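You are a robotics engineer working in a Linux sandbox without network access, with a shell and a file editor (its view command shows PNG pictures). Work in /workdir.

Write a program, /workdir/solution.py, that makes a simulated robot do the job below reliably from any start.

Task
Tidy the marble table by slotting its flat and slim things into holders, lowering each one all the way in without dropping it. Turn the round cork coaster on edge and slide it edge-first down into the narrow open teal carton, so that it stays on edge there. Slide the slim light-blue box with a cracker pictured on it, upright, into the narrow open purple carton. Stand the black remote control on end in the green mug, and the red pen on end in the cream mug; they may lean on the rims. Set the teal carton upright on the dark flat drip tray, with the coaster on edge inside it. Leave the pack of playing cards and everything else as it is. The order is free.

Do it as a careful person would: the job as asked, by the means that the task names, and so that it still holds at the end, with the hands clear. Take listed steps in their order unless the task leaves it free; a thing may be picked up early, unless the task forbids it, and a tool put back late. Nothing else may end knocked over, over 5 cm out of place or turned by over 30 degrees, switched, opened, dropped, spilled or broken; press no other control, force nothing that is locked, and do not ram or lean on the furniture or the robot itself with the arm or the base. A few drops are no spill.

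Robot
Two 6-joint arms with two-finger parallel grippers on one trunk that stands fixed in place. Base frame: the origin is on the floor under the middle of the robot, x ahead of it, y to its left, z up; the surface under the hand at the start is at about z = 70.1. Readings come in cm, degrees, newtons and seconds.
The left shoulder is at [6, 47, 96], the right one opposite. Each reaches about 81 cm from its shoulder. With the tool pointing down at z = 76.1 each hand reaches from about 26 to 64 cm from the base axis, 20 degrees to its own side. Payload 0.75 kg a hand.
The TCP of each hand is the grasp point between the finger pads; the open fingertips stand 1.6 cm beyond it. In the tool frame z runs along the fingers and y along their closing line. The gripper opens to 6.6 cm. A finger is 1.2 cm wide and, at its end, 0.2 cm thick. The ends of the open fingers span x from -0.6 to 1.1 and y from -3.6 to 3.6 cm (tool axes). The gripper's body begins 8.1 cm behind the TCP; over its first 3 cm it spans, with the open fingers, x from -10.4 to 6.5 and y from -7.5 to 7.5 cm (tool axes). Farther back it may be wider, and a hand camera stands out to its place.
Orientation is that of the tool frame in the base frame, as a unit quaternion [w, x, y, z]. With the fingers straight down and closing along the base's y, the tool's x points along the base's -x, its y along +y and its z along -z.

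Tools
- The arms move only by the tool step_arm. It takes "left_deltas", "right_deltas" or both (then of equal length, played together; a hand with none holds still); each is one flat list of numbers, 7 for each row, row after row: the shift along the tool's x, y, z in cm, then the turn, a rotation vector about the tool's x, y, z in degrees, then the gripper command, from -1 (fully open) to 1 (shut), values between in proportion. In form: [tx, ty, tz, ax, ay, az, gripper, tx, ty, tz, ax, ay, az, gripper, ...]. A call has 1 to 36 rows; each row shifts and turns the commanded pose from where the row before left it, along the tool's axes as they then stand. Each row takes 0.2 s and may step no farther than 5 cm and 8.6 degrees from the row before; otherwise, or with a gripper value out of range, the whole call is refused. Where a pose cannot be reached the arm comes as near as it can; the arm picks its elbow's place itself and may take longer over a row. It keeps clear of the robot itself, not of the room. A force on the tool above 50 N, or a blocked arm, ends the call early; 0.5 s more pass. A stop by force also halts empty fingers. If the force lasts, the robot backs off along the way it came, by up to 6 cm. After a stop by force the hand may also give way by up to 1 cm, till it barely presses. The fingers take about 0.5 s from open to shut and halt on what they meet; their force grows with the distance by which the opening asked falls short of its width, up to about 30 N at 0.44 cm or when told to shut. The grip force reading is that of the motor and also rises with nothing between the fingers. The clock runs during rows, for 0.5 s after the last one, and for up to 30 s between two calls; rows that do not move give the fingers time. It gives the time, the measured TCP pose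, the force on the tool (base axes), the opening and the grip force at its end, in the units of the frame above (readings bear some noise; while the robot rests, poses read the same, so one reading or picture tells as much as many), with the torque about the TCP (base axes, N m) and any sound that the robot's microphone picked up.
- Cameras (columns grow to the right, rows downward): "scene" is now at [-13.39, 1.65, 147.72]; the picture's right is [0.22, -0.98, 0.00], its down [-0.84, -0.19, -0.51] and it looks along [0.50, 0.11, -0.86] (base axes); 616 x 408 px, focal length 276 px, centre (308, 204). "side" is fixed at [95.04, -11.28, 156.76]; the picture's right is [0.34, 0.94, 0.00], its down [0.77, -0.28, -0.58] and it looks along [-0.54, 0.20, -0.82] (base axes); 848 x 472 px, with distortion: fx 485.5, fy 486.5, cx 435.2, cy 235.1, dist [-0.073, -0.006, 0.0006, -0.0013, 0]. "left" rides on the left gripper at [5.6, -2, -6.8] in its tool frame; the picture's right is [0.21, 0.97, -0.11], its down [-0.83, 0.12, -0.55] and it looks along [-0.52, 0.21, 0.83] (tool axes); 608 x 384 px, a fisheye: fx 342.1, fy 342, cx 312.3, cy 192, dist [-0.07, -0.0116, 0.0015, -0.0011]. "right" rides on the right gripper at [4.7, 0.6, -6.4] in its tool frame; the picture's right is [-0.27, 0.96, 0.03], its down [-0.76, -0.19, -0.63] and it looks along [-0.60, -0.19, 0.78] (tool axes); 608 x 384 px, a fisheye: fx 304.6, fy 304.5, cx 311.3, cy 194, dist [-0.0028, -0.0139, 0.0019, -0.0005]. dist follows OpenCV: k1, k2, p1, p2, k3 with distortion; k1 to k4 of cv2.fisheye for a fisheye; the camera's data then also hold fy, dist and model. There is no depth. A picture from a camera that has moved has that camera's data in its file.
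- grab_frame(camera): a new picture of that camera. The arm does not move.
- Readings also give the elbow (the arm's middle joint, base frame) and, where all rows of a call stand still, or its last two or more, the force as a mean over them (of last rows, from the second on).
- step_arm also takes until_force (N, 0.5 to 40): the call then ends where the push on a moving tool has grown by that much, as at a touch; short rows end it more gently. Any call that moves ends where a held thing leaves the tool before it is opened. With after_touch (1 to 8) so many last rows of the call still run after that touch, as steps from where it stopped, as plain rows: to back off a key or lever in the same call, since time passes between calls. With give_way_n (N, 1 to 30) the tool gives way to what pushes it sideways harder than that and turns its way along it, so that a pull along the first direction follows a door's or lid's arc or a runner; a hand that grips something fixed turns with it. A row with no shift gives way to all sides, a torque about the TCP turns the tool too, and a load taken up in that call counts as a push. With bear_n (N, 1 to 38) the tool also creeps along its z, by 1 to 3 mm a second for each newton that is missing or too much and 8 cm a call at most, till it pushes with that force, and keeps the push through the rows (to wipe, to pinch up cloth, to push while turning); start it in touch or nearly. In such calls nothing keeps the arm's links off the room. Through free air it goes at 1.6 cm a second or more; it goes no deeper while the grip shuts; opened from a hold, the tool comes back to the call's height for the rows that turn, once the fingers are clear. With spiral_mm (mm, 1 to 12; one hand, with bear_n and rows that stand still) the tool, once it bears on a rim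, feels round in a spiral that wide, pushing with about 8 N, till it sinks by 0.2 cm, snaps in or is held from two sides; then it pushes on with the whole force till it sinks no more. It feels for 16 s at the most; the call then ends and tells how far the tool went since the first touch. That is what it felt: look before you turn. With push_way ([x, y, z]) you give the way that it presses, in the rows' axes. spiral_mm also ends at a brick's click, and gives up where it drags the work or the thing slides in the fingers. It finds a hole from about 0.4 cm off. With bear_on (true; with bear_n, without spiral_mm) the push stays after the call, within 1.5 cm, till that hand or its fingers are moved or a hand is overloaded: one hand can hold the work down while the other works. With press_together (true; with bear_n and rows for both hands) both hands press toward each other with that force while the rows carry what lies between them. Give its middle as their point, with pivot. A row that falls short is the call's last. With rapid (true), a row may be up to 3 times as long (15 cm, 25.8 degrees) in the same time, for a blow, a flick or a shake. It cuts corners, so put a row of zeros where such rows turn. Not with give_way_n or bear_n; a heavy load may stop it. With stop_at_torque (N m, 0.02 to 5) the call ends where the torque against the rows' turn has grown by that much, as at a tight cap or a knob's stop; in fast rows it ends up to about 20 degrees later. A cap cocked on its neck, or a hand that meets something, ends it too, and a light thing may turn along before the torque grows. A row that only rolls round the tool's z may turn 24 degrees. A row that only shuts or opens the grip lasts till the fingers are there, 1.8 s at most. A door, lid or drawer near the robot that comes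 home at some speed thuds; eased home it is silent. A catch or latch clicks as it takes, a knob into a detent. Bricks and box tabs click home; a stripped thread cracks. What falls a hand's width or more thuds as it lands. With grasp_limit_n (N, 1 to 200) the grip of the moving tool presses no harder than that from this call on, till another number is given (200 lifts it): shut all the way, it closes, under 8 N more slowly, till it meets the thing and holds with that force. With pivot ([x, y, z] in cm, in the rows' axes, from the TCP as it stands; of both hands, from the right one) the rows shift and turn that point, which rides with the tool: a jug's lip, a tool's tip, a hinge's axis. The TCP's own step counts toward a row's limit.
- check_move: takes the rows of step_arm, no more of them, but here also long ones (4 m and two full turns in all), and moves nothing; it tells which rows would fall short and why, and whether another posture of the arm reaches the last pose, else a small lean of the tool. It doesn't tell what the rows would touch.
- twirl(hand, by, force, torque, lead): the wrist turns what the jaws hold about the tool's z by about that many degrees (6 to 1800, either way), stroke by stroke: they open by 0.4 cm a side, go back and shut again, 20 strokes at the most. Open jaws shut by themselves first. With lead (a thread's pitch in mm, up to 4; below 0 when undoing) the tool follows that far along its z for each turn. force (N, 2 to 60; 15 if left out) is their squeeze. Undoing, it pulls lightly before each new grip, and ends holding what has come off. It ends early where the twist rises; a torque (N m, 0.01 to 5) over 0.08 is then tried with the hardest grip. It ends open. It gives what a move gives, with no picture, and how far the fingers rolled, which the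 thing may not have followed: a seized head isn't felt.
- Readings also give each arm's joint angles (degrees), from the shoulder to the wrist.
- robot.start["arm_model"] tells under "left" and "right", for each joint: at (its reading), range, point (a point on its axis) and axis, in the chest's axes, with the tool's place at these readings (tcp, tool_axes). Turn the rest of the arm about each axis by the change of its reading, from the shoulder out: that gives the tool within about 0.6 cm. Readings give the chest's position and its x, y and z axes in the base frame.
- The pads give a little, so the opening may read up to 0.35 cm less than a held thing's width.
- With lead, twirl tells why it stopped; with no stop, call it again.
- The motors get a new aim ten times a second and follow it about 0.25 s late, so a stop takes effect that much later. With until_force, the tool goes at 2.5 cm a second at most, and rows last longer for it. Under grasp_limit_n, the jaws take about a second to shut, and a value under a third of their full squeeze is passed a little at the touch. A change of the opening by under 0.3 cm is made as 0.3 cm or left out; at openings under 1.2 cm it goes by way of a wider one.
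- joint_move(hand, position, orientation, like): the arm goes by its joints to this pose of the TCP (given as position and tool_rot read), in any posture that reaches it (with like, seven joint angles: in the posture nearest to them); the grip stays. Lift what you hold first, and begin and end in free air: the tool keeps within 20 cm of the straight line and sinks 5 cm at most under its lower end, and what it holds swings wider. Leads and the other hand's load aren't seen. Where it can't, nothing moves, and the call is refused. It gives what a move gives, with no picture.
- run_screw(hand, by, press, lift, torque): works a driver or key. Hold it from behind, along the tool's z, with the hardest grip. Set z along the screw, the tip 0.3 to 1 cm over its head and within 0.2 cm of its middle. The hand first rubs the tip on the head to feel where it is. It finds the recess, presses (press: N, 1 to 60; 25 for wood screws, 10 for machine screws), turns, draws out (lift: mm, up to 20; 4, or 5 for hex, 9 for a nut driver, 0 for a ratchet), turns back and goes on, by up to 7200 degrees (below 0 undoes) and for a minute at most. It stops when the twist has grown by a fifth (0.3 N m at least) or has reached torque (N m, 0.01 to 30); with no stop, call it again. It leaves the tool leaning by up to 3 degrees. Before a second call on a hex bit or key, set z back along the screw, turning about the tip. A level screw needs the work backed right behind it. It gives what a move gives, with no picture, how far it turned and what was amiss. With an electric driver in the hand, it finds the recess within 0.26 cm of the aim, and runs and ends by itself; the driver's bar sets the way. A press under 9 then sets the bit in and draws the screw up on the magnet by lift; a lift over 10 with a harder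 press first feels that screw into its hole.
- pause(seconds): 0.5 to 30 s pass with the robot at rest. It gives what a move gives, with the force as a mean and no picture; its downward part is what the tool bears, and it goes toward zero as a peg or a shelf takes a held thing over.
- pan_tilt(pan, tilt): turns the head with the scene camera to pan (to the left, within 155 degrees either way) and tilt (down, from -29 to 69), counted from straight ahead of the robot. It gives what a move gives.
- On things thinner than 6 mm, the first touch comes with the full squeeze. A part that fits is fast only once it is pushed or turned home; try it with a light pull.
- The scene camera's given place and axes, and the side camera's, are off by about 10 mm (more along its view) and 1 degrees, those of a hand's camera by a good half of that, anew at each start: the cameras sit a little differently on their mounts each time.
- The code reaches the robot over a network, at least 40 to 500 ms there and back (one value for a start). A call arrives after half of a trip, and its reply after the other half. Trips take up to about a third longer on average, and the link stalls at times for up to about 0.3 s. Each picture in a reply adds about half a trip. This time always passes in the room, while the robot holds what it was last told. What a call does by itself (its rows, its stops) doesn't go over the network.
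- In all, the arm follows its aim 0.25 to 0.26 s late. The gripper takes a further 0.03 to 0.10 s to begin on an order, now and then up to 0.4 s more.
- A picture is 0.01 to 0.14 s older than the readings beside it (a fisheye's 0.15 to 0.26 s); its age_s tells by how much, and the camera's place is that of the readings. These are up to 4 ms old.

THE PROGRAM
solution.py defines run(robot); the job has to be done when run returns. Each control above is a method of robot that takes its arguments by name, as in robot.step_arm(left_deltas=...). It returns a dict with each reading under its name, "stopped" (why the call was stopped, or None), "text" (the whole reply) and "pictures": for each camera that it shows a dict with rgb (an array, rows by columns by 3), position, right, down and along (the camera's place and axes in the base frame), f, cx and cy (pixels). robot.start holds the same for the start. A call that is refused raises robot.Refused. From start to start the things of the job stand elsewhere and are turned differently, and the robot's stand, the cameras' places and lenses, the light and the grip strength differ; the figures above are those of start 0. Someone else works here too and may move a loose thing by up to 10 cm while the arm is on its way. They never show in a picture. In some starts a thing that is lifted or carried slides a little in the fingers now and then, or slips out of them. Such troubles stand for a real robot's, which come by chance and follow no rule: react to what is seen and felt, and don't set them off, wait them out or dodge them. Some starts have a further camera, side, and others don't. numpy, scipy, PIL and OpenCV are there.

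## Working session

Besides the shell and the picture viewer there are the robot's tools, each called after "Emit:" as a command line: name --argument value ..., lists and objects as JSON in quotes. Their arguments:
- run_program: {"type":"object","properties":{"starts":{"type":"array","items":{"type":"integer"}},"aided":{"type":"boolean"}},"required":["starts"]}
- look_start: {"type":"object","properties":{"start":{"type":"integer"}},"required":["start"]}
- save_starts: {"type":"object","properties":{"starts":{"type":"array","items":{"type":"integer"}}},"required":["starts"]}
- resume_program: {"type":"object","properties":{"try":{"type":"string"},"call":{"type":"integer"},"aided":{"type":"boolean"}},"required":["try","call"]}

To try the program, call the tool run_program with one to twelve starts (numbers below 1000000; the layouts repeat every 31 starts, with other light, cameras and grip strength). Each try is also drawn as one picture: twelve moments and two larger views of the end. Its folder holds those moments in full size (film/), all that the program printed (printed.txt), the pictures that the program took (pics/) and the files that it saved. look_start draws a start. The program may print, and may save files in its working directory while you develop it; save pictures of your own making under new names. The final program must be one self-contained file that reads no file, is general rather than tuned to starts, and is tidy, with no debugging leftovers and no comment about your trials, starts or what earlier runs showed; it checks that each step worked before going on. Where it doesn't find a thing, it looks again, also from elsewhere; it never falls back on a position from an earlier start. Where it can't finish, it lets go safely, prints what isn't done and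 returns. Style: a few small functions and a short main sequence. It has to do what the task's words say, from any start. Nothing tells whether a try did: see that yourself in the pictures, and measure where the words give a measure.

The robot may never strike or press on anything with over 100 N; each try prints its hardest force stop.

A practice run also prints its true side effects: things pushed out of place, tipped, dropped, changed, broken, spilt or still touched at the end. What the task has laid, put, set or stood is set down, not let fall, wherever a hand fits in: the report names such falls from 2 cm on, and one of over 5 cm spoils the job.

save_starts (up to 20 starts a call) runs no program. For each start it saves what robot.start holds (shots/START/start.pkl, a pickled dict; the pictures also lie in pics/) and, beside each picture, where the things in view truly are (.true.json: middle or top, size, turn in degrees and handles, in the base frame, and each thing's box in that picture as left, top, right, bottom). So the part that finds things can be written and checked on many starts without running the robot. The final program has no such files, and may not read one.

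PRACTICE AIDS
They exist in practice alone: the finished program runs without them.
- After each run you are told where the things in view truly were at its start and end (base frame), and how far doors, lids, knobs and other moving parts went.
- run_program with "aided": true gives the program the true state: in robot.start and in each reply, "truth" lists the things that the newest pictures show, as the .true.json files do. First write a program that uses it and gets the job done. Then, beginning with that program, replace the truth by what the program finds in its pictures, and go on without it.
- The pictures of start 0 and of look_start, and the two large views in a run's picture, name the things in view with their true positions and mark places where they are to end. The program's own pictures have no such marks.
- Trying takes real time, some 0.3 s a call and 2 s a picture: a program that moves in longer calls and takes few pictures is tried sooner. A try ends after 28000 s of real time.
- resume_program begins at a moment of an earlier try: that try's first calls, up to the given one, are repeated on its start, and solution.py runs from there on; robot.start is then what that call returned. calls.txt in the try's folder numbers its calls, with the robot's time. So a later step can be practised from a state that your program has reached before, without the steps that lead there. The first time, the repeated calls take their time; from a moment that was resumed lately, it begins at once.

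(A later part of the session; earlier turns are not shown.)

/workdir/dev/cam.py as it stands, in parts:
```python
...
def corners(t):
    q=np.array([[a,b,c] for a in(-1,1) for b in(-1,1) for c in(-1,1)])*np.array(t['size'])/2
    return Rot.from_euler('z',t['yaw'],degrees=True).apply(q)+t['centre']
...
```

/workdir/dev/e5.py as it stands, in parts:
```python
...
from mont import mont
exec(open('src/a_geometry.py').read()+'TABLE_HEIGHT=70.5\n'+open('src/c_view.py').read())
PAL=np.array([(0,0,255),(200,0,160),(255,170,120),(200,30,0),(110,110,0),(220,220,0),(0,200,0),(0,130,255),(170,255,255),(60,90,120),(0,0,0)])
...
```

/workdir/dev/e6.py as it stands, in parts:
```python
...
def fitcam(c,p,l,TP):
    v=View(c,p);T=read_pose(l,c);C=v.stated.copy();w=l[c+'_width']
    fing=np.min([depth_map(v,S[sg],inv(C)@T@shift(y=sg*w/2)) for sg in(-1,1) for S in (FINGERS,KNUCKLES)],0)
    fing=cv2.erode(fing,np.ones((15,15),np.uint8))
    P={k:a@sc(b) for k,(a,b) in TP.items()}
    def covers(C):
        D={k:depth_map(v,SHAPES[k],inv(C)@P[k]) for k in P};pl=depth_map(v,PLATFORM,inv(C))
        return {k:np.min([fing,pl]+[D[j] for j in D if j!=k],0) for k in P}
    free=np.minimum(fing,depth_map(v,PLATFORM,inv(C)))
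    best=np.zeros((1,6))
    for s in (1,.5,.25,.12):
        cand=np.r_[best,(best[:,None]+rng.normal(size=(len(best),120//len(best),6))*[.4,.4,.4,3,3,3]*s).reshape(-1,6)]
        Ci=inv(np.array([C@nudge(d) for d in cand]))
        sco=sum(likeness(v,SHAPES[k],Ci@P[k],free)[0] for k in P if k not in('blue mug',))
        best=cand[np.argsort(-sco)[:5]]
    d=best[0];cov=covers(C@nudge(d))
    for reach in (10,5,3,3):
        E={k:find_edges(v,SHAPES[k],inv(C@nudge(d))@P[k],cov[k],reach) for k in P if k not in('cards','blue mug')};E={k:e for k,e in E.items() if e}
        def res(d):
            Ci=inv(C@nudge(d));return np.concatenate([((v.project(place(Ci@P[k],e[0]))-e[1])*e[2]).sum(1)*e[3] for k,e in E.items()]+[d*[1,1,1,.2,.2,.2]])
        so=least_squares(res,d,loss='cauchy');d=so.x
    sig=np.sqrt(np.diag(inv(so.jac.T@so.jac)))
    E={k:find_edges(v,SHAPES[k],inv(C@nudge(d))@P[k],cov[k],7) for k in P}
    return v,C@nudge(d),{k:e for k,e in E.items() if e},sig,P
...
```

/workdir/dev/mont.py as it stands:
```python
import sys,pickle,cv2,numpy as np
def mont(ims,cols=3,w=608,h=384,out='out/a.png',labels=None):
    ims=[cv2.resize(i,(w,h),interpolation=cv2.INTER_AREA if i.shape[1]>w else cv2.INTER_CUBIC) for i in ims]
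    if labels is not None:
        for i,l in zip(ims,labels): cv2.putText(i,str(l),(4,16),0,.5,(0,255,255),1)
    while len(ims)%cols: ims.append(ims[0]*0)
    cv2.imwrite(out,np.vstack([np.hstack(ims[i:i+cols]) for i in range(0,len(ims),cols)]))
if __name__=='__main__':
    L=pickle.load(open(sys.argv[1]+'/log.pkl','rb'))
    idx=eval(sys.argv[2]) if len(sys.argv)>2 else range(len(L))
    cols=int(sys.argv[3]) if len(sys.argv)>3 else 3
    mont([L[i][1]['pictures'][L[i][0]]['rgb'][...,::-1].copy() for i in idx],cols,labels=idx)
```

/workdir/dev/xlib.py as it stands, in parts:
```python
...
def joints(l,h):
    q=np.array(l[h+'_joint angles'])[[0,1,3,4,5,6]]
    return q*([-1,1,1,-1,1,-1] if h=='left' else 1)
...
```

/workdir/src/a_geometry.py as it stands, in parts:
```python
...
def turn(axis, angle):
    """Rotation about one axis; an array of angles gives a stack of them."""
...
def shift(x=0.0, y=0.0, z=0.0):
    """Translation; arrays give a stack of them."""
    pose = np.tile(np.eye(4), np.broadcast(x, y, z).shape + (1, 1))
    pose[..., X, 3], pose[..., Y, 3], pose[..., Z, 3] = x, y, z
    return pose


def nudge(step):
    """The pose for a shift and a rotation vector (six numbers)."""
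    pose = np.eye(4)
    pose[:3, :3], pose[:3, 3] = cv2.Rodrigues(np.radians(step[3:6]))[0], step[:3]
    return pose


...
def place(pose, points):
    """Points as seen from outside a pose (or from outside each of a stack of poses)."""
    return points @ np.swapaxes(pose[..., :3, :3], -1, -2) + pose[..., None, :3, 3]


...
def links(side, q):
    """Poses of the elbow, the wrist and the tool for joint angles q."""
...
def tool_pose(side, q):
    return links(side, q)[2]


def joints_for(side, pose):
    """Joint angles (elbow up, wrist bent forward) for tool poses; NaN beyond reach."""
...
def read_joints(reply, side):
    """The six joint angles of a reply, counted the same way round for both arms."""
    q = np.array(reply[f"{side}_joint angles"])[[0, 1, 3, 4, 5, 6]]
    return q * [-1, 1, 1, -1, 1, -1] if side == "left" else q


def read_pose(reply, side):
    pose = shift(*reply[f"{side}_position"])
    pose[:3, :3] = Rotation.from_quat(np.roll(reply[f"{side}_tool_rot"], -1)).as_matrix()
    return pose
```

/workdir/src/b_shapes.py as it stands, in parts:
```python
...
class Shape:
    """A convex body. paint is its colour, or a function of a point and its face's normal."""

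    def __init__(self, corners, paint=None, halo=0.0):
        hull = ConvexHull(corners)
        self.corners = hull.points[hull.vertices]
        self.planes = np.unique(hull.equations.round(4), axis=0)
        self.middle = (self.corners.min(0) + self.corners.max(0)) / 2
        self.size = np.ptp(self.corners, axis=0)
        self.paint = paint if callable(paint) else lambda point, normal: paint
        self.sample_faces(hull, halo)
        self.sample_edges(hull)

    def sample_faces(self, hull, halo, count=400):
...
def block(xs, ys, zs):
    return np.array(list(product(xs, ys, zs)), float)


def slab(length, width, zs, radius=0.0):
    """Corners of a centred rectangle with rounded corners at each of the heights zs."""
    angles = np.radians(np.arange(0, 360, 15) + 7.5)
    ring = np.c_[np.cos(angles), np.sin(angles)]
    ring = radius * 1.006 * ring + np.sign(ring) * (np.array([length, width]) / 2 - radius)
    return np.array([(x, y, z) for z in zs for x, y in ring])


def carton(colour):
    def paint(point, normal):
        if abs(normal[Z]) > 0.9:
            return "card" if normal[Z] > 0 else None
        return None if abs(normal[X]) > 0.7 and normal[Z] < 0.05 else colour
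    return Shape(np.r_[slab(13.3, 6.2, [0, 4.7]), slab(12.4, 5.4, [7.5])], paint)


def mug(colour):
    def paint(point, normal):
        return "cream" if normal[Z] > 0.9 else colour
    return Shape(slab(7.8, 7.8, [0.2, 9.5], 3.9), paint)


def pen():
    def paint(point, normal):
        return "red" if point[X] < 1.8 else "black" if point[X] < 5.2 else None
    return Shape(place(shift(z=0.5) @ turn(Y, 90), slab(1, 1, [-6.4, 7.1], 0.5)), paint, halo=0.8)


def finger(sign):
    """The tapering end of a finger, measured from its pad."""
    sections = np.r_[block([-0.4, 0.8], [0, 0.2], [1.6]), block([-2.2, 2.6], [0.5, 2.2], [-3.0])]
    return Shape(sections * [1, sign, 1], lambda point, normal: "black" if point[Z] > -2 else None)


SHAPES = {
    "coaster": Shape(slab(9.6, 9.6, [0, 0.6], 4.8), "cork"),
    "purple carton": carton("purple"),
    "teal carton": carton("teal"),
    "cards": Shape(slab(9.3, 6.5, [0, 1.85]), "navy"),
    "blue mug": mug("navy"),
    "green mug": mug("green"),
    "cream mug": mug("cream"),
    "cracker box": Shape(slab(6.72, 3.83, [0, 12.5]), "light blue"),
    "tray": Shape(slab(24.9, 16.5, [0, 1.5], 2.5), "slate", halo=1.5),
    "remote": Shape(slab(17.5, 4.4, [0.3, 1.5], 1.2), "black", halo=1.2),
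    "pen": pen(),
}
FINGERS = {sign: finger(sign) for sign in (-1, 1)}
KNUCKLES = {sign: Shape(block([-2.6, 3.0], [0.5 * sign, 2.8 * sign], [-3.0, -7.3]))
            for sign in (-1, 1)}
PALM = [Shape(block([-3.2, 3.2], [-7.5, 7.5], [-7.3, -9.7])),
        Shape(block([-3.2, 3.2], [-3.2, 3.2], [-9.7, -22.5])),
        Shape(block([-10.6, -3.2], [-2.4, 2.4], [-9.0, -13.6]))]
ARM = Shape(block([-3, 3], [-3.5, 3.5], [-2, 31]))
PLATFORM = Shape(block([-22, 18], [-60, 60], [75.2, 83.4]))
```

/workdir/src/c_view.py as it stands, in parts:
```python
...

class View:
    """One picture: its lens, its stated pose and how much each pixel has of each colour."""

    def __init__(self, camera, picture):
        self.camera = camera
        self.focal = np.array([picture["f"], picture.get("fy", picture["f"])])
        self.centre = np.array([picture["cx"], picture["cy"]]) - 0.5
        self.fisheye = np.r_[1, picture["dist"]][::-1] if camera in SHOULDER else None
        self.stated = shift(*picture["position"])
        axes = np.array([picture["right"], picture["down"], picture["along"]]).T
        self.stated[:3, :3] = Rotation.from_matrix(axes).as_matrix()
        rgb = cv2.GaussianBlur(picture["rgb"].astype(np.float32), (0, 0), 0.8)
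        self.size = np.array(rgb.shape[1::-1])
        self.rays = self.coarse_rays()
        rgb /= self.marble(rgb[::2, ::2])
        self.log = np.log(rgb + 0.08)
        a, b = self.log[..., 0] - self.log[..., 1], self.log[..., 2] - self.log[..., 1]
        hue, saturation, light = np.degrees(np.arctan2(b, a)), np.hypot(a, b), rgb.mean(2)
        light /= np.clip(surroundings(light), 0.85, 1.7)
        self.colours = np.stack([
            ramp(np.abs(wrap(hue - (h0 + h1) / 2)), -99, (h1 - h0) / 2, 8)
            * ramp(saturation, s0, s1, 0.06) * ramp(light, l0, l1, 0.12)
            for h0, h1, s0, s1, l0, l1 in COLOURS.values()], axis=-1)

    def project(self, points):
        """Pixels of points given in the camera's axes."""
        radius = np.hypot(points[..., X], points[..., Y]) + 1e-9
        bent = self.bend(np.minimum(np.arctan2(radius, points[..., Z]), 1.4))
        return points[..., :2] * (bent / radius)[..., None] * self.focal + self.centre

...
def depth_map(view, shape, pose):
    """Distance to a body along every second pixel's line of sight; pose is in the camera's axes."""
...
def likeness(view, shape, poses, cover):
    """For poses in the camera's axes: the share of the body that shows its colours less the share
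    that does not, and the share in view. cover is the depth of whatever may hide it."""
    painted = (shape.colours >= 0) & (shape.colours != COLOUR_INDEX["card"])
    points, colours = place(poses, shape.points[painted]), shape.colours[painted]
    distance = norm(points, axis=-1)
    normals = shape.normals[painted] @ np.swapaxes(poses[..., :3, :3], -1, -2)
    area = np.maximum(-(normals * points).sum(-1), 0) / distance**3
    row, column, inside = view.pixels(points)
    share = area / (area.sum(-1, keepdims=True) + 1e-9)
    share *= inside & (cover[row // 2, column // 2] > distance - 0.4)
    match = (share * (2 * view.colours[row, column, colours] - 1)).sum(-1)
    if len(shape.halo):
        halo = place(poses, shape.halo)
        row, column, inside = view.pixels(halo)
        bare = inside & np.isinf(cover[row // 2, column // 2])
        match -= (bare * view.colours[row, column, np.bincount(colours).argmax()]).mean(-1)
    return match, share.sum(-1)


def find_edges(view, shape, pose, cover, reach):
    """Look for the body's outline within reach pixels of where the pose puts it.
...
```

View /workdir/out/a.png

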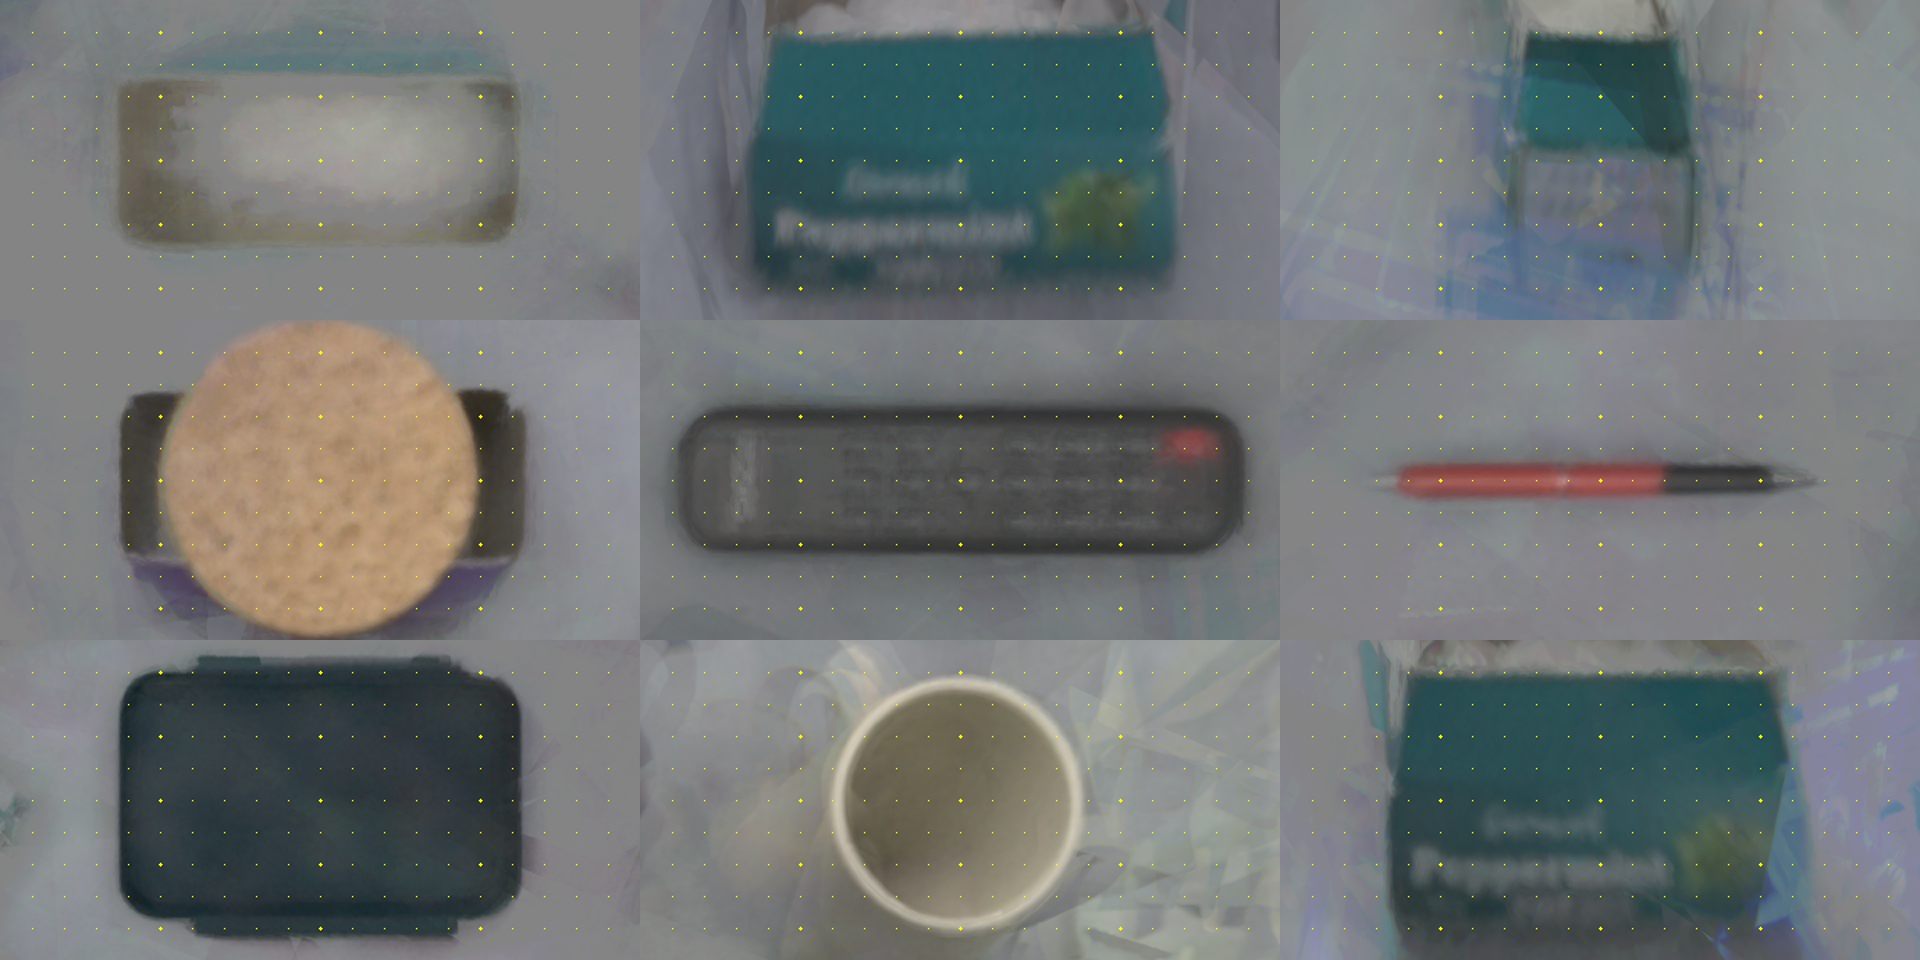

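View /workdir/out/b.png

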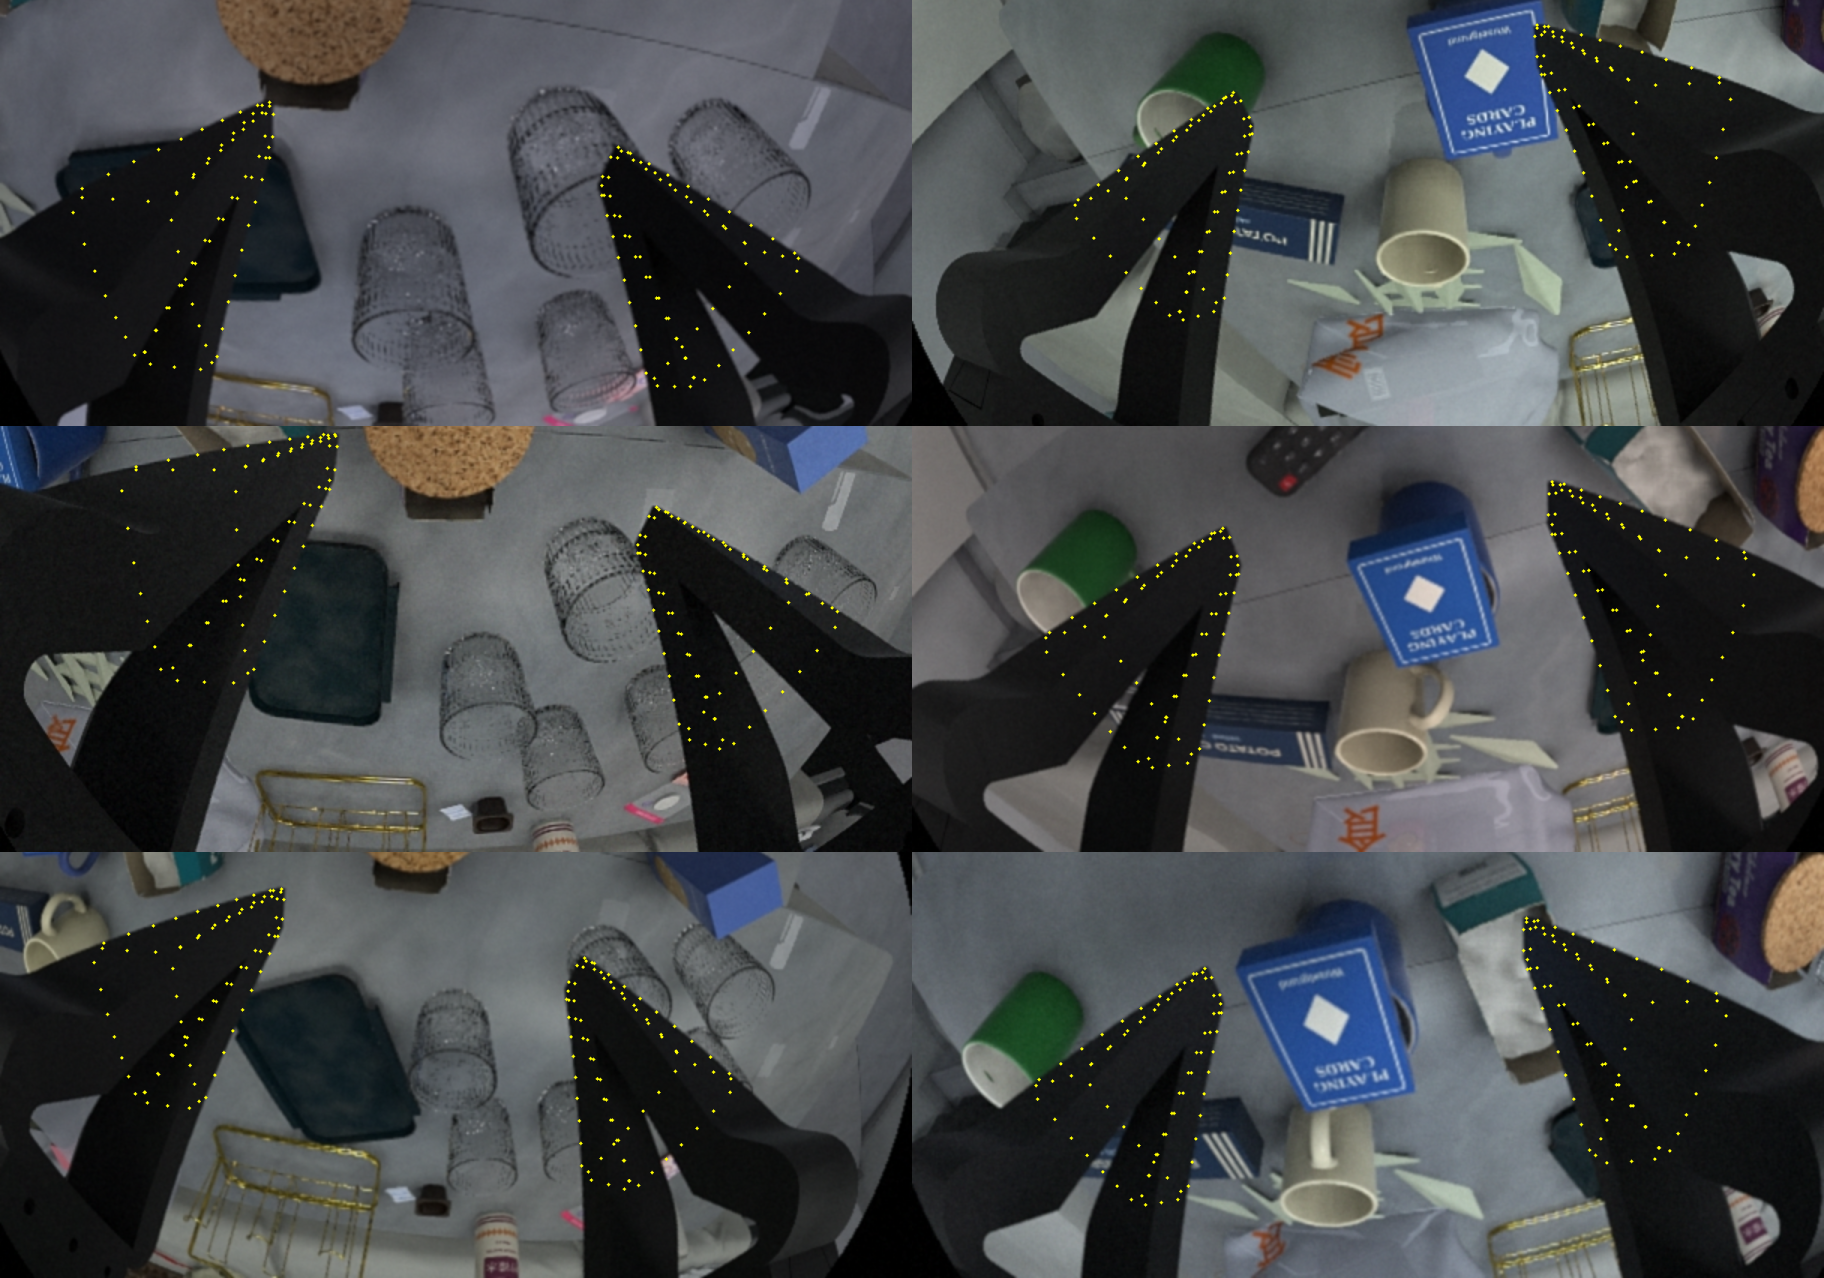

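```bash
cd /workdir; python3 - <<'E'
s=open('src/b_shapes.py').read()
s=s.replace("slab(13.3, 6.2, [0, 4.7]), slab(12.4, 5.4, [7.5])","slab(13.1, 5.9, [0, 4.4]), slab(12.4, 5.25, [7.5])")
s=s.replace('''"red" if point[X] < 1.8 else "black" if point[X] < 5.2 else None''','''"red" if point[X] < 2 else "black"''').replace("slab(1, 1, [-6.4, 7.1], 0.5)","slab(1, 1, [-6.3, 5.4], 0.5)")
s=s.replace('''    sections = np.r_[block([-0.4, 0.8], [0, 0.2], [1.6]), block([-2.2, 2.6], [0.5, 2.2], [-3.0])]
''','''    sections = np.r_[block([-0.22, 0.76], [0, 0.15], [1.6]), block([-1.79, 1.97], [0.4], [-3]),
                     block([-2.3, 1.69], [2.12], [-3])]
''').replace("point[Z] > -2 else","point[Z] > -1.5 else")
s=s.replace("Shape(slab(24.9, 16.5, [0, 1.5], 2.5), ","Shape(np.r_[slab(25, 15.3, [0.2, 1.5], 3), slab(16.4, 17.6, [1.3])], ")
s=s.replace("slab(17.5, 4.4, [0.3, 1.5], 1.2)","slab(17.5, 4.5, [0.3, 1.4], 1.4)")
s=s.replace("slab(7.8, 7.8, [0.2, 9.5], 3.9)","slab(7.75, 7.75, [0.3, 9.45], 3.87)")
open('src/b_shapes.py','w').write(s)
s=open('dev/e6.py').read()
s=s.replace("not in('cards','blue mug')","not in('cards','blue mug','tray')")
open('dev/e6.py','w').write(s)
E
export OMP_NUM_THREADS=1; (python3 dev/e6.py 0 1 & python3 dev/e6.py 8 22; wait)
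cat > dev/e7.py <<'E'
exec(open('/workdir/dev/lib.py').read())
from scipy.optimize import least_squares
def tau(q):
    B=turn(Y,q[1]+q[2]);C=B@turn(Z,q[3]);z=(C@turn(Y,q[4]))[:3,2];g=np.array([0,0,-1]);a,b,c=np.sin(np.radians(q[1]+11.3)),B[0,2],z[0]
    return np.array([0,a+.65*b+.17*c,b+.26*c,np.cross(z,g)@B[:3,2],np.cross(z,g)@C[:3,1],0])
G={}
for s in (0,1,8,22):
    L=pickle.load(open(f'runs/006_start{s}/log.pkl','rb'));F=pickle.load(open(f'out/fit{s}.pkl','rb'));D=pickle.load(open(f'runs/006_start{s}/joints.pkl','rb'))
    tm={d[2]['time_s']:k for k,d in enumerate(D)}
    for h in ('left','right'):
        S=[];v=None
        for i,c,C,st,E,sig,P in F:
            if c!=h: continue
            v=v or View(c,L[i][1]['pictures'][c])
            for k,e in E.items():
                pc=place(inv(C)@P[k],e[0]);r=((e[1]-v.project(pc))*e[2]).sum(1)*norm(pc,axis=1)/v.focal[0]
                for p,rr,w in zip(e[0],r,e[3]):
                    if w>.3: G.setdefault((k,'top' if p[2]>SHAPES[k].corners[:,2].max()-.01 else 'bot' if p[2]<.31 else 'mid','end' if abs(p[0])/SHAPES[k].size[0]>abs(p[1])/SHAPES[k].size[1] else 'side'),[]).append(rr)
            if sig[3:].max()>.3: continue
            l=L[i][2];q=read_joints(l,h);k=tm[l['time_s']];T=read_pose(l,h)
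            S.append((q,np.sign(q-read_joints(D[k-1][2],h)),tau(q),inv(T)@st,C,T@inv(tool_pose(h,q))))
        Q,SG,TA,M,C,FX=[np.array(a) for a in zip(*S)]
        def res(x,m):
            x=x.reshape(-1,6);y=x*np.array([c in m for c in 'mjtbfdp'])[:,None]
            Cm=shift(42,10,75)@nudge(y[3])@shift(-42,-10,-75)@FX@tool_pose(h,Q+y[1]+y[4]*TA+y[5]*SG+y[6]*np.tanh(15*TA))@nudge(y[2])@M@nudge(y[0])
            Dm=inv(Cm@shift(z=15))@C@shift(z=15)
            return np.r_[np.c_[Dm[:,:3,3],Rotation.from_matrix(Dm[:,:3,:3]).as_rotvec(degrees=True)*.3].ravel()/.2,(x/np.array([.5,3,3,3,2,1,1])[:,None]).ravel()]
        o=f'{s} {h[0]} n={len(S)}'
        for m in ('mj','mt','mtb','mjt','mjtb','mjtbf','mjtbd','mjtbp'):
            so=least_squares(res,np.zeros(42),args=(m,),loss='soft_l1');r=so.fun[:-42].reshape(-1,6)*.2/[1,1,1,.3,.3,.3]
            o+=f' | {m} {np.median(norm(r[:,:3],axis=1)):.2f} {np.median(norm(r[:,3:],axis=1)):.2f}'
            if m=='mjtbd':k=so.x.reshape(-1,6)
        print(o);print('   j',k[1],'t',k[2],'b',k[3],'d',k[5])
print({' '.join(k):round(float(np.median(v)),2) for k,v in sorted(G.items()) if len(v)>150 and k[0] not in('cards','blue mug')})
E
python3 dev/e7.py
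```

```text
0 l n=25 | mj 0.23 0.51 | mt 0.63 1.53 | mtb 0.38 0.70 | mjt 0.23 0.52 | mjtb 0.17 0.55 | mjtbf 0.15 0.49 | mjtbd 0.16 0.52 | mjtbp 0.17 0.51
   j [-0.28  1.2  -0.57  0.19 -1.77 -1.01] t [-0.    0.29  0.63  0.1  -0.22 -1.01] b [-0.37  0.23  0.71  0.47 -0.47 -0.25] d [-0.04 -0.01  0.02 -0.08 -0.06 -0.12]
0 r n=21 | mj 0.30 0.48 | mt 0.70 1.39 | mtb 0.32 1.00 | mjt 0.31 0.49 | mjtb 0.21 0.42 | mjtbf 0.19 0.48 | mjtbd 0.24 0.47 | mjtbp 0.20 0.46
   j [-0.13 -0.1   0.26 -0.48  1.33 -0.67] t [ 0.42  0.94 -0.53  0.33  0.39 -0.67] b [ 0.43  0.04 -0.73 -0.35 -0.02  0.08] d [-0.07 -0.03 -0.07 -0.09 -0.09 -0.1 ]
1 l n=18 | mj 0.28 0.71 | mt 0.95 3.24 | mtb 0.34 1.37 | mjt 0.27 0.74 | mjtb 0.18 0.47 | mjtbf 0.18 0.48 | mjtbd 0.18 0.43 | mjtbp 0.18 0.48
   j [ 0.3  -0.38 -0.15 -0.33  3.82  2.15] t [-0.53 -0.34 -0.2   0.14 -0.08  2.15] b [ 0.98  0.04 -0.33  0.48  0.46 -0.26] d [-0.03  0.08  0.02 -0.07 -0.11 -0.13]
1 r n=16 | mj 0.22 0.65 | mt 0.29 0.65 | mtb 0.17 0.48 | mjt 0.22 0.66 | mjtb 0.17 0.48 | mjtbf 0.17 0.48 | mjtbd 0.16 0.47 | mjtbp 0.17 0.49
   j [ 0.23  0.62 -0.11  0.07 -0.51  1.91] t [ 0.45  0.05  0.18 -0.27  0.19  1.91] b [ 0.12 -0.17  0.39  0.25  0.13  0.22] d [ 0.02 -0.08 -0.06 -0.    0.02 -0.02]
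8 l n=21 | mj 0.23 0.51 | mt 0.43 1.64 | mtb 0.30 1.43 | mjt 0.23 0.51 | mjtb 0.20 0.46 | mjtbf 0.21 0.44 | mjtbd 0.20 0.45 | mjtbp 0.20 0.46
   j [-0.32 -0.97  0.46  0.85 -1.77  0.13] t [-0.09 -0.48 -0.4  -0.02 -0.11  0.13] b [-0.56  0.16 -0.78  0.42  0.34 -0.28] d [-0.08 -0.02 -0.06 -0.04 -0.07 -0.05]
8 r n=20 | mj 0.31 0.81 | mt 1.27 4.25 | mtb 0.51 1.53 | mjt 0.31 0.81 | mjtb 0.27 0.61 | mjtbf 0.26 0.59 | mjtbd 0.23 0.59 | mjtbp 0.27 0.58
   j [-0.49 -0.5  -0.43  3.46 -3.74  0.58] t [-1.07 -0.24  0.32 -0.   -0.09  0.58] b [-1.05 -0.96 -0.52 -0.37  0.71 -1.07] d [-0.04 -0.12 -0.13 -0.1  -0.08 -0.11]
22 l n=20 | mj 0.34 0.95 | mt 0.48 1.56 | mtb 0.37 0.64 | mjt 0.35 1.01 | mjtb 0.36 0.65 | mjtbf 0.35 0.66 | mjtbd 0.30 0.56 | mjtbp 0.34 0.72
   j [ 0.18 -0.56 -0.14 -0.4   0.38 -0.75] t [ 0.44  0.16 -0.48  0.7  -0.26 -0.75] b [-0.08  0.17 -0.44  0.7   1.34 -0.13] d [-0.11 -0.22 -0.18 -0.25 -0.26 -0.25]
22 r n=24 | mj 0.37 1.11 | mt 0.79 3.05 | mtb 0.87 1.30 | mjt 0.37 1.13 | mjtb 0.32 0.86 | mjtbf 0.32 0.79 | mjtbd 0.32 0.78 | mjtbp 0.32 0.82
   j [-0.9  -0.32 -0.    3.22  0.02  0.22] t [-0.05 -0.04  0.02 -0.16  0.27  0.22] b [ 0.26  0.01 -0.69  0.12  0.99 -0.4 ] d [-0.22 -0.23 -0.3  -0.24 -0.25 -0.44]
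{'coaster bot end': -0.06, 'coaster bot side': -0.03, 'coaster top end': -0.08, 'coaster top side': -0.03, 'cracker box bot end': -0.04, 'cracker box bot side': -0.03, 'cracker box mid side': -0.05, 'cracker box top end': -0.04, 'cracker box top side': -0.01, 'cream mug bot end': -0.03, 'cream mug bot side': -0.03, 'cream mug mid end': 0.02, 'cream mug mid side': 0.0, 'cream mug top end': -0.01, 'cream mug top side': 0.02, 'green mug bot end': -0.11, 'green mug bot side': -0.01, 'green mug mid end': -0.11, 'green mug mid side': -0.01, 'green mug top end': -0.09, 'green mug top side': -0.06, 'pen bot end': -0.18, 'pen bot side': -0.01, 'pen mid end': -0.14, 'pen mid side': -0.02, 'purple carton bot side': -0.04, 'purple carton mid end': -0.15, 'purple carton mid side': -0.04, 'purple carton top end': 0.02, 'purple carton top side': -0.0, 'remote bot end': -0.04, 'remote bot side': -0.02, 'remote mid end': 0.0, 'remote top end': -0.06, 'remote top side': -0.03, 'teal carton bot side': -0.42, 'teal carton mid end': -0.2, 'teal carton mid side': -0.07, 'teal carton top end': 0.03, 'teal carton top side': -0.0, 'tray bot end': -0.2, 'tray bot side': 0.34, 'tray mid end': -0.02, 'tray mid side': -0.02, 'tray top end': -0.35}
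```

```bash
cd /workdir; python3 - <<'E'
s=open('src/b_shapes.py').read()
s=s.replace('''    """A convex body. paint is its colour, or a function of a point and its face's normal."""

    def __init__(self, corners, paint=None, halo=0.0):
        hull = ConvexHull(corners)
''','''    """A convex body. paint is its colour, or a function of a point and its face's normal;
    rough is how far the real outline may lie off this one."""

    def __init__(self, corners, paint=None, rough=0.08, halo=0.0):
        hull = ConvexHull(corners)
        self.rough = rough
''')
s=s.replace('''        return None if abs(normal[X]) > 0.7 and normal[Z] < 0.05 else colour
    return Shape(np.r_[slab(13.1, 5.9, [0, 4.4]), slab(12.4, 5.25, [7.5])], paint)''','''        label = abs(normal[X]) > 0.7 and normal[Z] < 0.05
        return None if label or point[Z] < 0.3 else colour
    return Shape(np.r_[slab(13.0, 5.85, [0, 4.4]), slab(12.4, 5.25, [7.5])], paint, rough=0.14)''')
a=s.index('SHAPES = {');b=s.index('FINGERS = ')
s=s[:a]+'''SHAPES = {
    "coaster": Shape(slab(9.55, 9.55, [0, 0.6], 4.77), "cork"),
    "green mug": mug("green"),
    "cracker box": Shape(slab(6.7, 3.82, [0, 12.5]), "light blue"),
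    "blue mug with cards": Shape(np.r_[slab(7.8, 7.8, [0, 9.5], 3.9),
                                       block([-6.2, 3.2], [-3.3, 3.3], [9.5, 11.4])],
                                 "navy", rough=0.5),
    "purple carton": carton("purple"),
    "teal carton": carton("teal"),
    "cream mug": mug("cream"),
    "remote": Shape(slab(17.5, 4.5, [0.3, 1.4], 1.4), "black", rough=0.12, halo=1.2),
    "pen": pen(),
    "tray": Shape(np.r_[slab(24.8, 15.3, [0.5, 1.5], 3), slab(16.4, 17.6, [0.5, 1.3])],
                  "slate", rough=0.35, halo=1.5),
}
'''+s[b:]
s=s.replace('''    return Shape(sections * [1, sign, 1], lambda point, normal: "black" if point[Z] > -1.5 else None)''','''    return Shape(sections * [1, sign, 1], rough=0.01,
                 paint=lambda point, normal: "black" if point[Z] > -1.5 else None)''')
open('src/b_shapes.py','w').write(s)
s=open('src/c_view.py').read()
s=s.replace('''that does not, and the share in view. cover is the depth of whatever may hide it."""''','''that does not, the share in view, and the area that faces the camera.

    cover is the depth of whatever may hide the body."""''')
s=s.replace("    return match, share.sum(-1)\n","    return match, share.sum(-1), (area * distance**2).sum(-1)\n")
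open('src/c_view.py','w').write(s)
E
cat > src/d_world.py <<'E'
# ---------------------------------------------------------------- what is where

TABLE_HEIGHT = 70.5
CARTON_HEIGHT = 7.5
GRIP_PLANE = turn(X, 90)
UNPLACED = np.array([4, 4, 0.03, 0.2, 0.2, 25])
UNSEATED = np.array([4, 4, 0.4, 0.5, 0.5, 25])
IN_GRIP = np.array([0.3, 0.3, 0.08, 1.0, 1.0, 3.0])
SIZE_SPREAD = {"coaster": 0.03, "cracker box": 0.03, "purple carton": 0.03, "teal carton": 0.03,
               "tray": 0.04}


class Belief:
    """A Gaussian estimate of named groups of numbers."""

    def __init__(self, spreads):
        ends = np.cumsum([len(spread) for spread in spreads.values()])
        self.slots = {name: np.arange(end - len(spreads[name]), end)
                      for name, end in zip(spreads, ends)}
        self.mean = np.zeros(ends[-1])
        self.cov = np.diag(np.concatenate(list(spreads.values()))**2)

    def loosen(self, name, spread):
        self.cov[self.slots[name], self.slots[name]] += np.square(spread)

    def fade(self, name, spread, keep=0.0):
        """Forget a group, or all but a share of it."""
        slot = self.slots[name]
        self.mean[slot] *= keep
        self.cov[slot] *= keep
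        self.cov[:, slot] *= keep
        self.loosen(name, np.multiply(spread, np.sqrt(1 - keep**2)))


class Fit:
    """The belief as it would be after matching one body's outline in a picture.

    pose_of gives the body's pose in the camera's axes for a state; the search begins at start."""

    def __init__(self, belief, groups, pose_of, view, shape, cover, start, reach=8):
        self.mean, self.cov, self.pose = belief.mean, belief.cov, start
        self.support = self.surprise = self.match = self.share = self.area = 0.0
        slots = np.concatenate([belief.slots[group] for group in groups])
        for span in (reach, (reach + 2) // 2, max(3, reach // 4)):
            edges = find_edges(view, shape, self.pose, cover, span)
            if edges is None or np.count_nonzero(edges[3]) < 4:
                self.support = 0.0
                return
            self.settle(belief, slots, pose_of, view, shape, edges, span)
        self.match, self.share, self.area = likeness(view, shape, self.pose, cover)

    def settle(self, belief, slots, pose_of, view, shape, edges, span):
        """An iterated Kalman update in which stray edges lose their weight."""
        points, pixels, normals, weights = edges

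        def misses(poses):
            return ((pixels - view.project(place(poses, points))) * normals).sum(-1)

        noise = np.hypot(0.7, shape.rough * view.focal[0] / norm(place(self.pose, points), axis=1))
        miss, identity = misses(self.pose), np.eye(len(self.mean))
        here = misses(pose_of(self.mean))
        varied = np.array([pose_of(self.mean + 1e-3 * identity[slot]) for slot in slots])
        slope = np.zeros((len(points), len(self.mean)))
        slope[:, slots] = (here - misses(varied)).T / 1e-3
        for width in np.linspace(span, span / 4, 3):
            trust = weights / noise**2 / (1 + miss**2 / (noise**2 + width**2))**2
            trust *= min(1.0, 14 / weights.sum())
            gain = inv(identity + (slope.T * trust) @ slope @ belief.cov)
            pull = gain @ (slope.T * trust) @ (here + slope @ (self.mean - belief.mean))
            self.mean = belief.mean + belief.cov @ pull
            self.pose = pose_of(self.mean)
            miss = here = misses(self.pose)
        self.cov = (belief.cov @ gain + gain.T @ belief.cov) / 2
        self.surprise = pull @ belief.cov @ pull
        self.support = np.sum((weights > 0) & (np.abs(miss) < 1.7 * noise)) / (len(miss) + 6)

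    def holds(self, strictness=1.0):
        """Whether enough of the outline, and of the colour within it, was found."""
        colour = self.match / max(self.share, 0.05)
        return self.support + 0.4 * min(colour, 0.6) > 0.52 * strictness


def slid(poses, middle, moves):
    """Poses moved in their parent's x-y plane and turned about their middles."""
    centre = place(poses, middle)[..., 0, :]
    x, y, angle = np.moveaxis(moves, -1, 0)
    return (shift(centre[..., X] + x, centre[..., Y] + y) @ turn(Z, angle)
            @ shift(-centre[..., X], -centre[..., Y]) @ poses)


def best_match(view, shape, parent, seeds, cover):
    """Slide and turn the seed poses in the parent's plane until the colours agree best."""
    random = np.random.default_rng(0)
    for spread in (1.5, 0.9, 0.5, 0.25, 0.12, 0.0):
        rated = [likeness(view, shape, parent @ seeds[i:i + 400], cover)
                 for i in range(0, len(seeds), 400)]
        match, _, area = np.concatenate(rated, axis=1)
        best = seeds[np.argsort(-match * area)[:8]]
        moves = random.normal(size=(14, len(best), 3)) * [spread, spread, 12 * spread]
        seeds = np.r_[best, slid(best, shape.middle, moves).reshape(-1, 4, 4)]
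    return seeds[0]


class World:
    """Where the things are and how the arms and cameras are off, refined with every picture."""

    PLAY = [0.15, 0.2, 0.2, 0.35, 0.35, 0.4]

    def __init__(self, robot):
        self.robot, self.reply = robot, robot.start
        spreads = {"table": [1.0], "scene": [0.7, 0.7, 1.3, 0.7, 0.7, 0.7]}
        for side in SHOULDER:
            spreads[side] = [0.35, 0.35, 0.65, 0.35, 0.35, 0.35]
            spreads[side, "joints"] = [0.5, 0.6, 0.6, 2.5, 2.5, 2.5]
            spreads[side, "base"] = [0.6, 0.6, 0.6, 0.5, 0.5, 0.5]
            spreads[side, "play"] = self.PLAY
        for name in SHAPES:
            spreads[name], spreads[name, "size"] = UNPLACED, [SIZE_SPREAD.get(name, 0.012)]
        self.belief = Belief(spreads)
        self.mount = {side: inv(read_pose(self.reply, side))
                      @ stated_pose(self.reply["pictures"][side]) for side in SHOULDER}
        self.pictured_at = {side: read_joints(self.reply, side) for side in SHOULDER}
        self.known, self.held, self.seen, self.lost = {}, {}, set(), set()

    # Poses by the present estimate, or by the given state.

    def value(self, group, state=None):
        return (self.belief.mean if state is None else state)[self.belief.slots[group]]

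    def table(self, state=None):
        return TABLE_HEIGHT + self.value("table", state)[0]

    def arm_base(self, side, state=None):
        middle = shift(40, 0, TABLE_HEIGHT)
        return middle @ nudge(self.value((side, "base"), state)) @ inv(middle)

    def joint_error(self, side, state=None):
        return self.value((side, "joints"), state) + self.value((side, "play"), state)

    def tool(self, side, state=None, q=None):
        """Where the tool truly is at the joint readings q (the latest, if left out)."""
        q = read_joints(self.reply, side) if q is None else q
        return self.arm_base(side, state) @ tool_pose(side, q + self.joint_error(side, state))

    def joints(self, side, poses):
        """The joint readings at which the tool truly has these poses."""
        return joints_for(side, inv(self.arm_base(side)) @ poses) - self.joint_error(side)

    def lens(self, side, state=None):
        return self.mount[side] @ nudge(self.value(side, state))

    def camera(self, view, state=None):
        if view.camera in SHOULDER:
            return self.tool(view.camera, state) @ self.lens(view.camera, state)
        return view.stated @ nudge(self.value("scene", state))

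    def parent(self, name, state=None):
        """The frame in whose x-y plane a thing can slide: the table's or the finger pads'."""
        if name in self.held:
            return self.tool(self.held[name], state) @ GRIP_PLANE
        return shift(z=self.table(state))

    def pose(self, name, state=None):
        step, start = self.value(name, state), self.known[name]
        pose = nudge(step) @ start
        pose[:3, 3] = start[:3, 3] + step[:3]
        return self.parent(name, state) @ pose

    def size(self, name, state=None):
        return 1 + self.value((name, "size"), state)[0]

    def body(self, name, state=None):
        """The pose with the thing's size worked in."""
        return self.pose(name, state) @ np.diag([self.size(name, state)] * 3 + [1])

    def middle(self, name):
        return place(self.body(name), SHAPES[name].middle)[0]

    def put(self, name, pose, spread, side=None):
        """Note that a thing now has this pose, in the named hand or by itself."""
        self.held.pop(name, None)
        if side:
            self.held[name] = side
        self.known[name] = inv(self.parent(name)) @ pose
        self.belief.fade(name, spread)

    def robot_parts(self):
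        parts = [(PLATFORM, np.eye(4))]
        for side in SHOULDER:
            q, tool = read_joints(self.reply, side), self.tool(side)
            upper_arm = shift(*SHOULDER[side]) @ turn(Z, q[0]) @ turn(Y, q[1])
            parts += [(ARM, upper_arm), (ARM, links(side, q)[0]), (FOOT, shift(*SHOULDER[side]))]
            parts += [(shape, tool) for shape in PALM]
            parts += [(shapes[sign], tool @ shift(y=sign * self.reply[f"{side}_width"] / 2))
                      for shapes in (FINGERS, KNUCKLES) for sign in (-1, 1)]
        return parts

    # Taking in a picture.

    def look(self, camera):
        """Take a picture and update all that it shows; gives the names of the things seen."""
        view = View(camera, self.robot.grab_frame(camera=camera)["pictures"][camera])
        self.let_time_pass()
        if camera in SHOULDER and self.reply[f"{camera}_width"] > 6.4:
            self.find_fingers(view)
        back = inv(self.camera(view))
        robot = np.min([depth_map(view, shape, back @ pose)
                        for shape, pose in self.robot_parts()], axis=0)
        depths = {name: depth_map(view, SHAPES[name], back @ self.body(name))
                  for name in self.known if name not in self.lost}
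        depths["robot"] = np.minimum(cv2.erode(robot, np.ones((5, 5), np.uint8)), view.blind)
        seen = set()
        for name in SHAPES:
            cover = np.min([depth for other, depth in depths.items() if other != name], axis=0)
            if self.follow(name, view, cover) or self.search(name, view, cover):
                seen.add(name)
                depths[name] = depth_map(view, SHAPES[name], self.in_view(name, view))
            elif name in self.known:
                match, share, _ = likeness(view, SHAPES[name], self.in_view(name, view), cover)
                if share > 0.4 and match < -0.6 * share:
                    self.lost.add(name)
        self.lost -= seen
        self.seen |= seen
        return seen

    def let_time_pass(self):
        for side, before in self.pictured_at.items():
            self.pictured_at[side] = q = read_joints(self.reply, side)
            self.belief.fade((side, "play"), self.PLAY, np.exp(-np.sqrt(norm(q - before) / 30)))
        for name in self.known:
            self.belief.loosen(name, IN_GRIP * [1, 1, 0.2, 0.2, 0.2, 1] if name in self.held
                               else [0.03, 0.03, 0, 0, 0, 0.3])

    def in_view(self, name, view, state=None):
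        return inv(self.camera(view, state)) @ self.body(name, state)

    def fit(self, name, view, cover, start):
        groups = ["table", view.camera, name, (name, "size")]
        groups += product({view.camera, self.held.get(name)} & set(SHOULDER),
                          ("joints", "base", "play"))
        reach = 0.7 * view.focal[0] / norm(place(start, SHAPES[name].middle))
        return Fit(self.belief, groups, lambda state: self.in_view(name, view, state), view,
                   SHAPES[name], cover, start, int(np.clip(reach, 4, 18)))

    def accept(self, fit):
        self.belief.mean, self.belief.cov = fit.mean, fit.cov
        return True

    def find_fingers(self, view):
        """Tell how the camera sits on the hand from where it sees the open fingers."""
        side, clear = view.camera, np.full(view.blind.shape, np.inf)
        unsure = self.belief.cov.diagonal()[self.belief.slots[side][X]] > 0.05
        for sign, shape in FINGERS.items():
            def pose_of(state, y=sign * self.reply[f"{side}_width"] / 2):
                return inv(self.lens(side, state)) @ shift(y=y)
            fit = Fit(self.belief, [side], pose_of, view, shape, clear, pose_of(None),
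                      36 if unsure else 6)
            if fit.support > 0.5 and fit.surprise < 25:
                self.accept(fit)

    def follow(self, name, view, cover):
        """Match a thing where it is expected, if the picture allows to expect that closely."""
        if name not in self.known or self.unsure(view.camera):
            return False
        fit = self.fit(name, view, cover, self.in_view(name, view))
        return fit.holds() and fit.surprise < 25 and self.accept(fit)

    def unsure(self, camera):
        """Whether nothing has told yet which way this camera truly looks."""
        if camera not in SHOULDER:
            return False
        return self.belief.cov.diagonal()[self.belief.slots[camera, "joints"]].max() > 2.0**2

    def search(self, name, view, cover):
        """Look for a thing wherever the picture has its colour."""
        shape, size = SHAPES[name], np.diag([self.size(name)] * 3 + [1])
        parent = inv(self.camera(view)) @ self.parent(name)
        seeds = self.seeds(name, view, cover)
        if not len(seeds):
            return False
        found = best_match(view, shape, parent, seeds @ size, cover)
        match, share, _ = likeness(view, shape, parent @ found, cover)
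        if share < 0.4 or match < 0.15 * share:
            return False
        if name in self.known:
            fit = self.fit(name, view, cover, parent @ found)
            if fit.holds() and fit.surprise < 25:
                return self.accept(fit)
        before = dict(self.known), self.belief.mean.copy(), self.belief.cov.copy()
        self.known[name] = found @ inv(size)
        self.belief.fade(name, UNSEATED if name in self.held or found[Z, 3] > 5 else UNPLACED)
        fit = self.fit(name, view, cover, parent @ found)
        if fit.holds(1.15) and fit.share > 0.55 and fit.surprise < 25:
            return self.accept(fit)
        self.known, self.belief.mean, self.belief.cov = before
        return False

    def seeds(self, name, view, cover):
        """Poses in the parent's frame from which to begin a search."""
        shape = SHAPES[name]
        if name in self.held:
            moves = block(np.arange(-3, 3.1), np.arange(-3, 3.1), np.arange(-40, 41, 10))
            return slid(inv(self.parent(name)) @ self.pose(name), shape.middle, moves)
        eye = inv(self.parent(name)) @ self.camera(view)
        coloured = view.colours[::2, ::2, shape.main_colour] > 0.5
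        rays, seeds = view.rays[coloured] @ eye[:3, :3].T, []
        for rest in RESTS.get(name, [np.eye(4)]):
            middle = place(rest, shape.middle)[0]
            reach = (eye[Z, 3] - middle[Z]) / np.maximum(-rays[:, Z], 1e-3)
            spots = eye[:2, 3] + reach[:, None] * rays[:, :2]
            near = ((reach < cover[coloured] + 2) & (rays[:, Z] < -0.35) & (spots[:, X] > 15)
                    & (spots[:, X] < 76) & (np.abs(spots[:, Y]) < 90))
            if name in self.known and name not in self.lost:
                near &= norm(spots - self.middle(name)[:2], axis=1) < 16
            pitch = np.clip(shape.size[:2].min() / 2.5, 0.6, 4)
            spots = np.unique(np.rint(spots[near] / pitch), axis=0) * pitch - middle[:2]
            moves = [(x, y, angle) for x, y in spots[::1 + len(spots) // 80]
                     for angle in shape.headings]
            seeds += list(slid(rest, shape.middle, np.array(moves))) if moves else []
        return np.array(seeds)


E
python3 - <<'E'
s=open('/workdir/src/c_view.py').read()
s=s.replace('''        self.stated = shift(*picture["position"])
        axes = np.array([picture["right"], picture["down"], picture["along"]]).T
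        self.stated[:3, :3] = Rotation.from_matrix(axes).as_matrix()
''','''        self.stated = stated_pose(picture)
''').replace('''class View:''','''def stated_pose(picture):
    pose = shift(*picture["position"])
    axes = np.array([picture["right"], picture["down"], picture["along"]]).T
    pose[:3, :3] = Rotation.from_matrix(axes).as_matrix()
    return pose


class View:''').replace('''        rgb /= self.marble''','''        self.blind = np.where(self.rays[..., Z] < np.cos(np.radians(56)), 0, np.inf)
        rgb /= self.marble''').replace("np.bincount(colours).argmax()","shape.main_colour")
open('/workdir/src/c_view.py','w').write(s)
E
python3 - <<'E'
exec(open('/workdir/dev/lib.py').read())
# angle at which the fisheye picture ends
for s in range(8):
    d=pickle.load(open(f'/workdir/shots/{s}/start.pkl','rb'))
    for c in ('left','right'):
        p=d['pictures'][c];v=View(c,p);a=np.degrees(np.arccos(v.rays[...,2]));l=p['rgb'][::2,::2].mean(2)
        print(round(float(np.percentile(a[l>30],99.99)),1),end=' ')
    print(d['pictures']['scene']['position'],d['head pan, tilt'])
E
```

```text
64.2 64.2 [-13.39   1.65 147.72] [12.7, 59.5]
64.0 64.3 [-13.91   1.74 147.28] [14.4, 63.0]
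64.4 64.2 [-13.68   2.43 147.66] [19.0, 59.9]
64.3 64.3 [-12.94   2.05 148.26] [14.8, 55.5]
64.3 64.3 [-13.43   4.45 148.87] [31.5, 51.3]
64.4 64.3 [-14.89   4.27 147.46] [36.3, 61.5]
64.0 64.4 [-12.5    1.27 148.57] [8.8, 53.2]
64.2 64.3 [-13.32   2.68 148.08] [20.0, 56.8]
```

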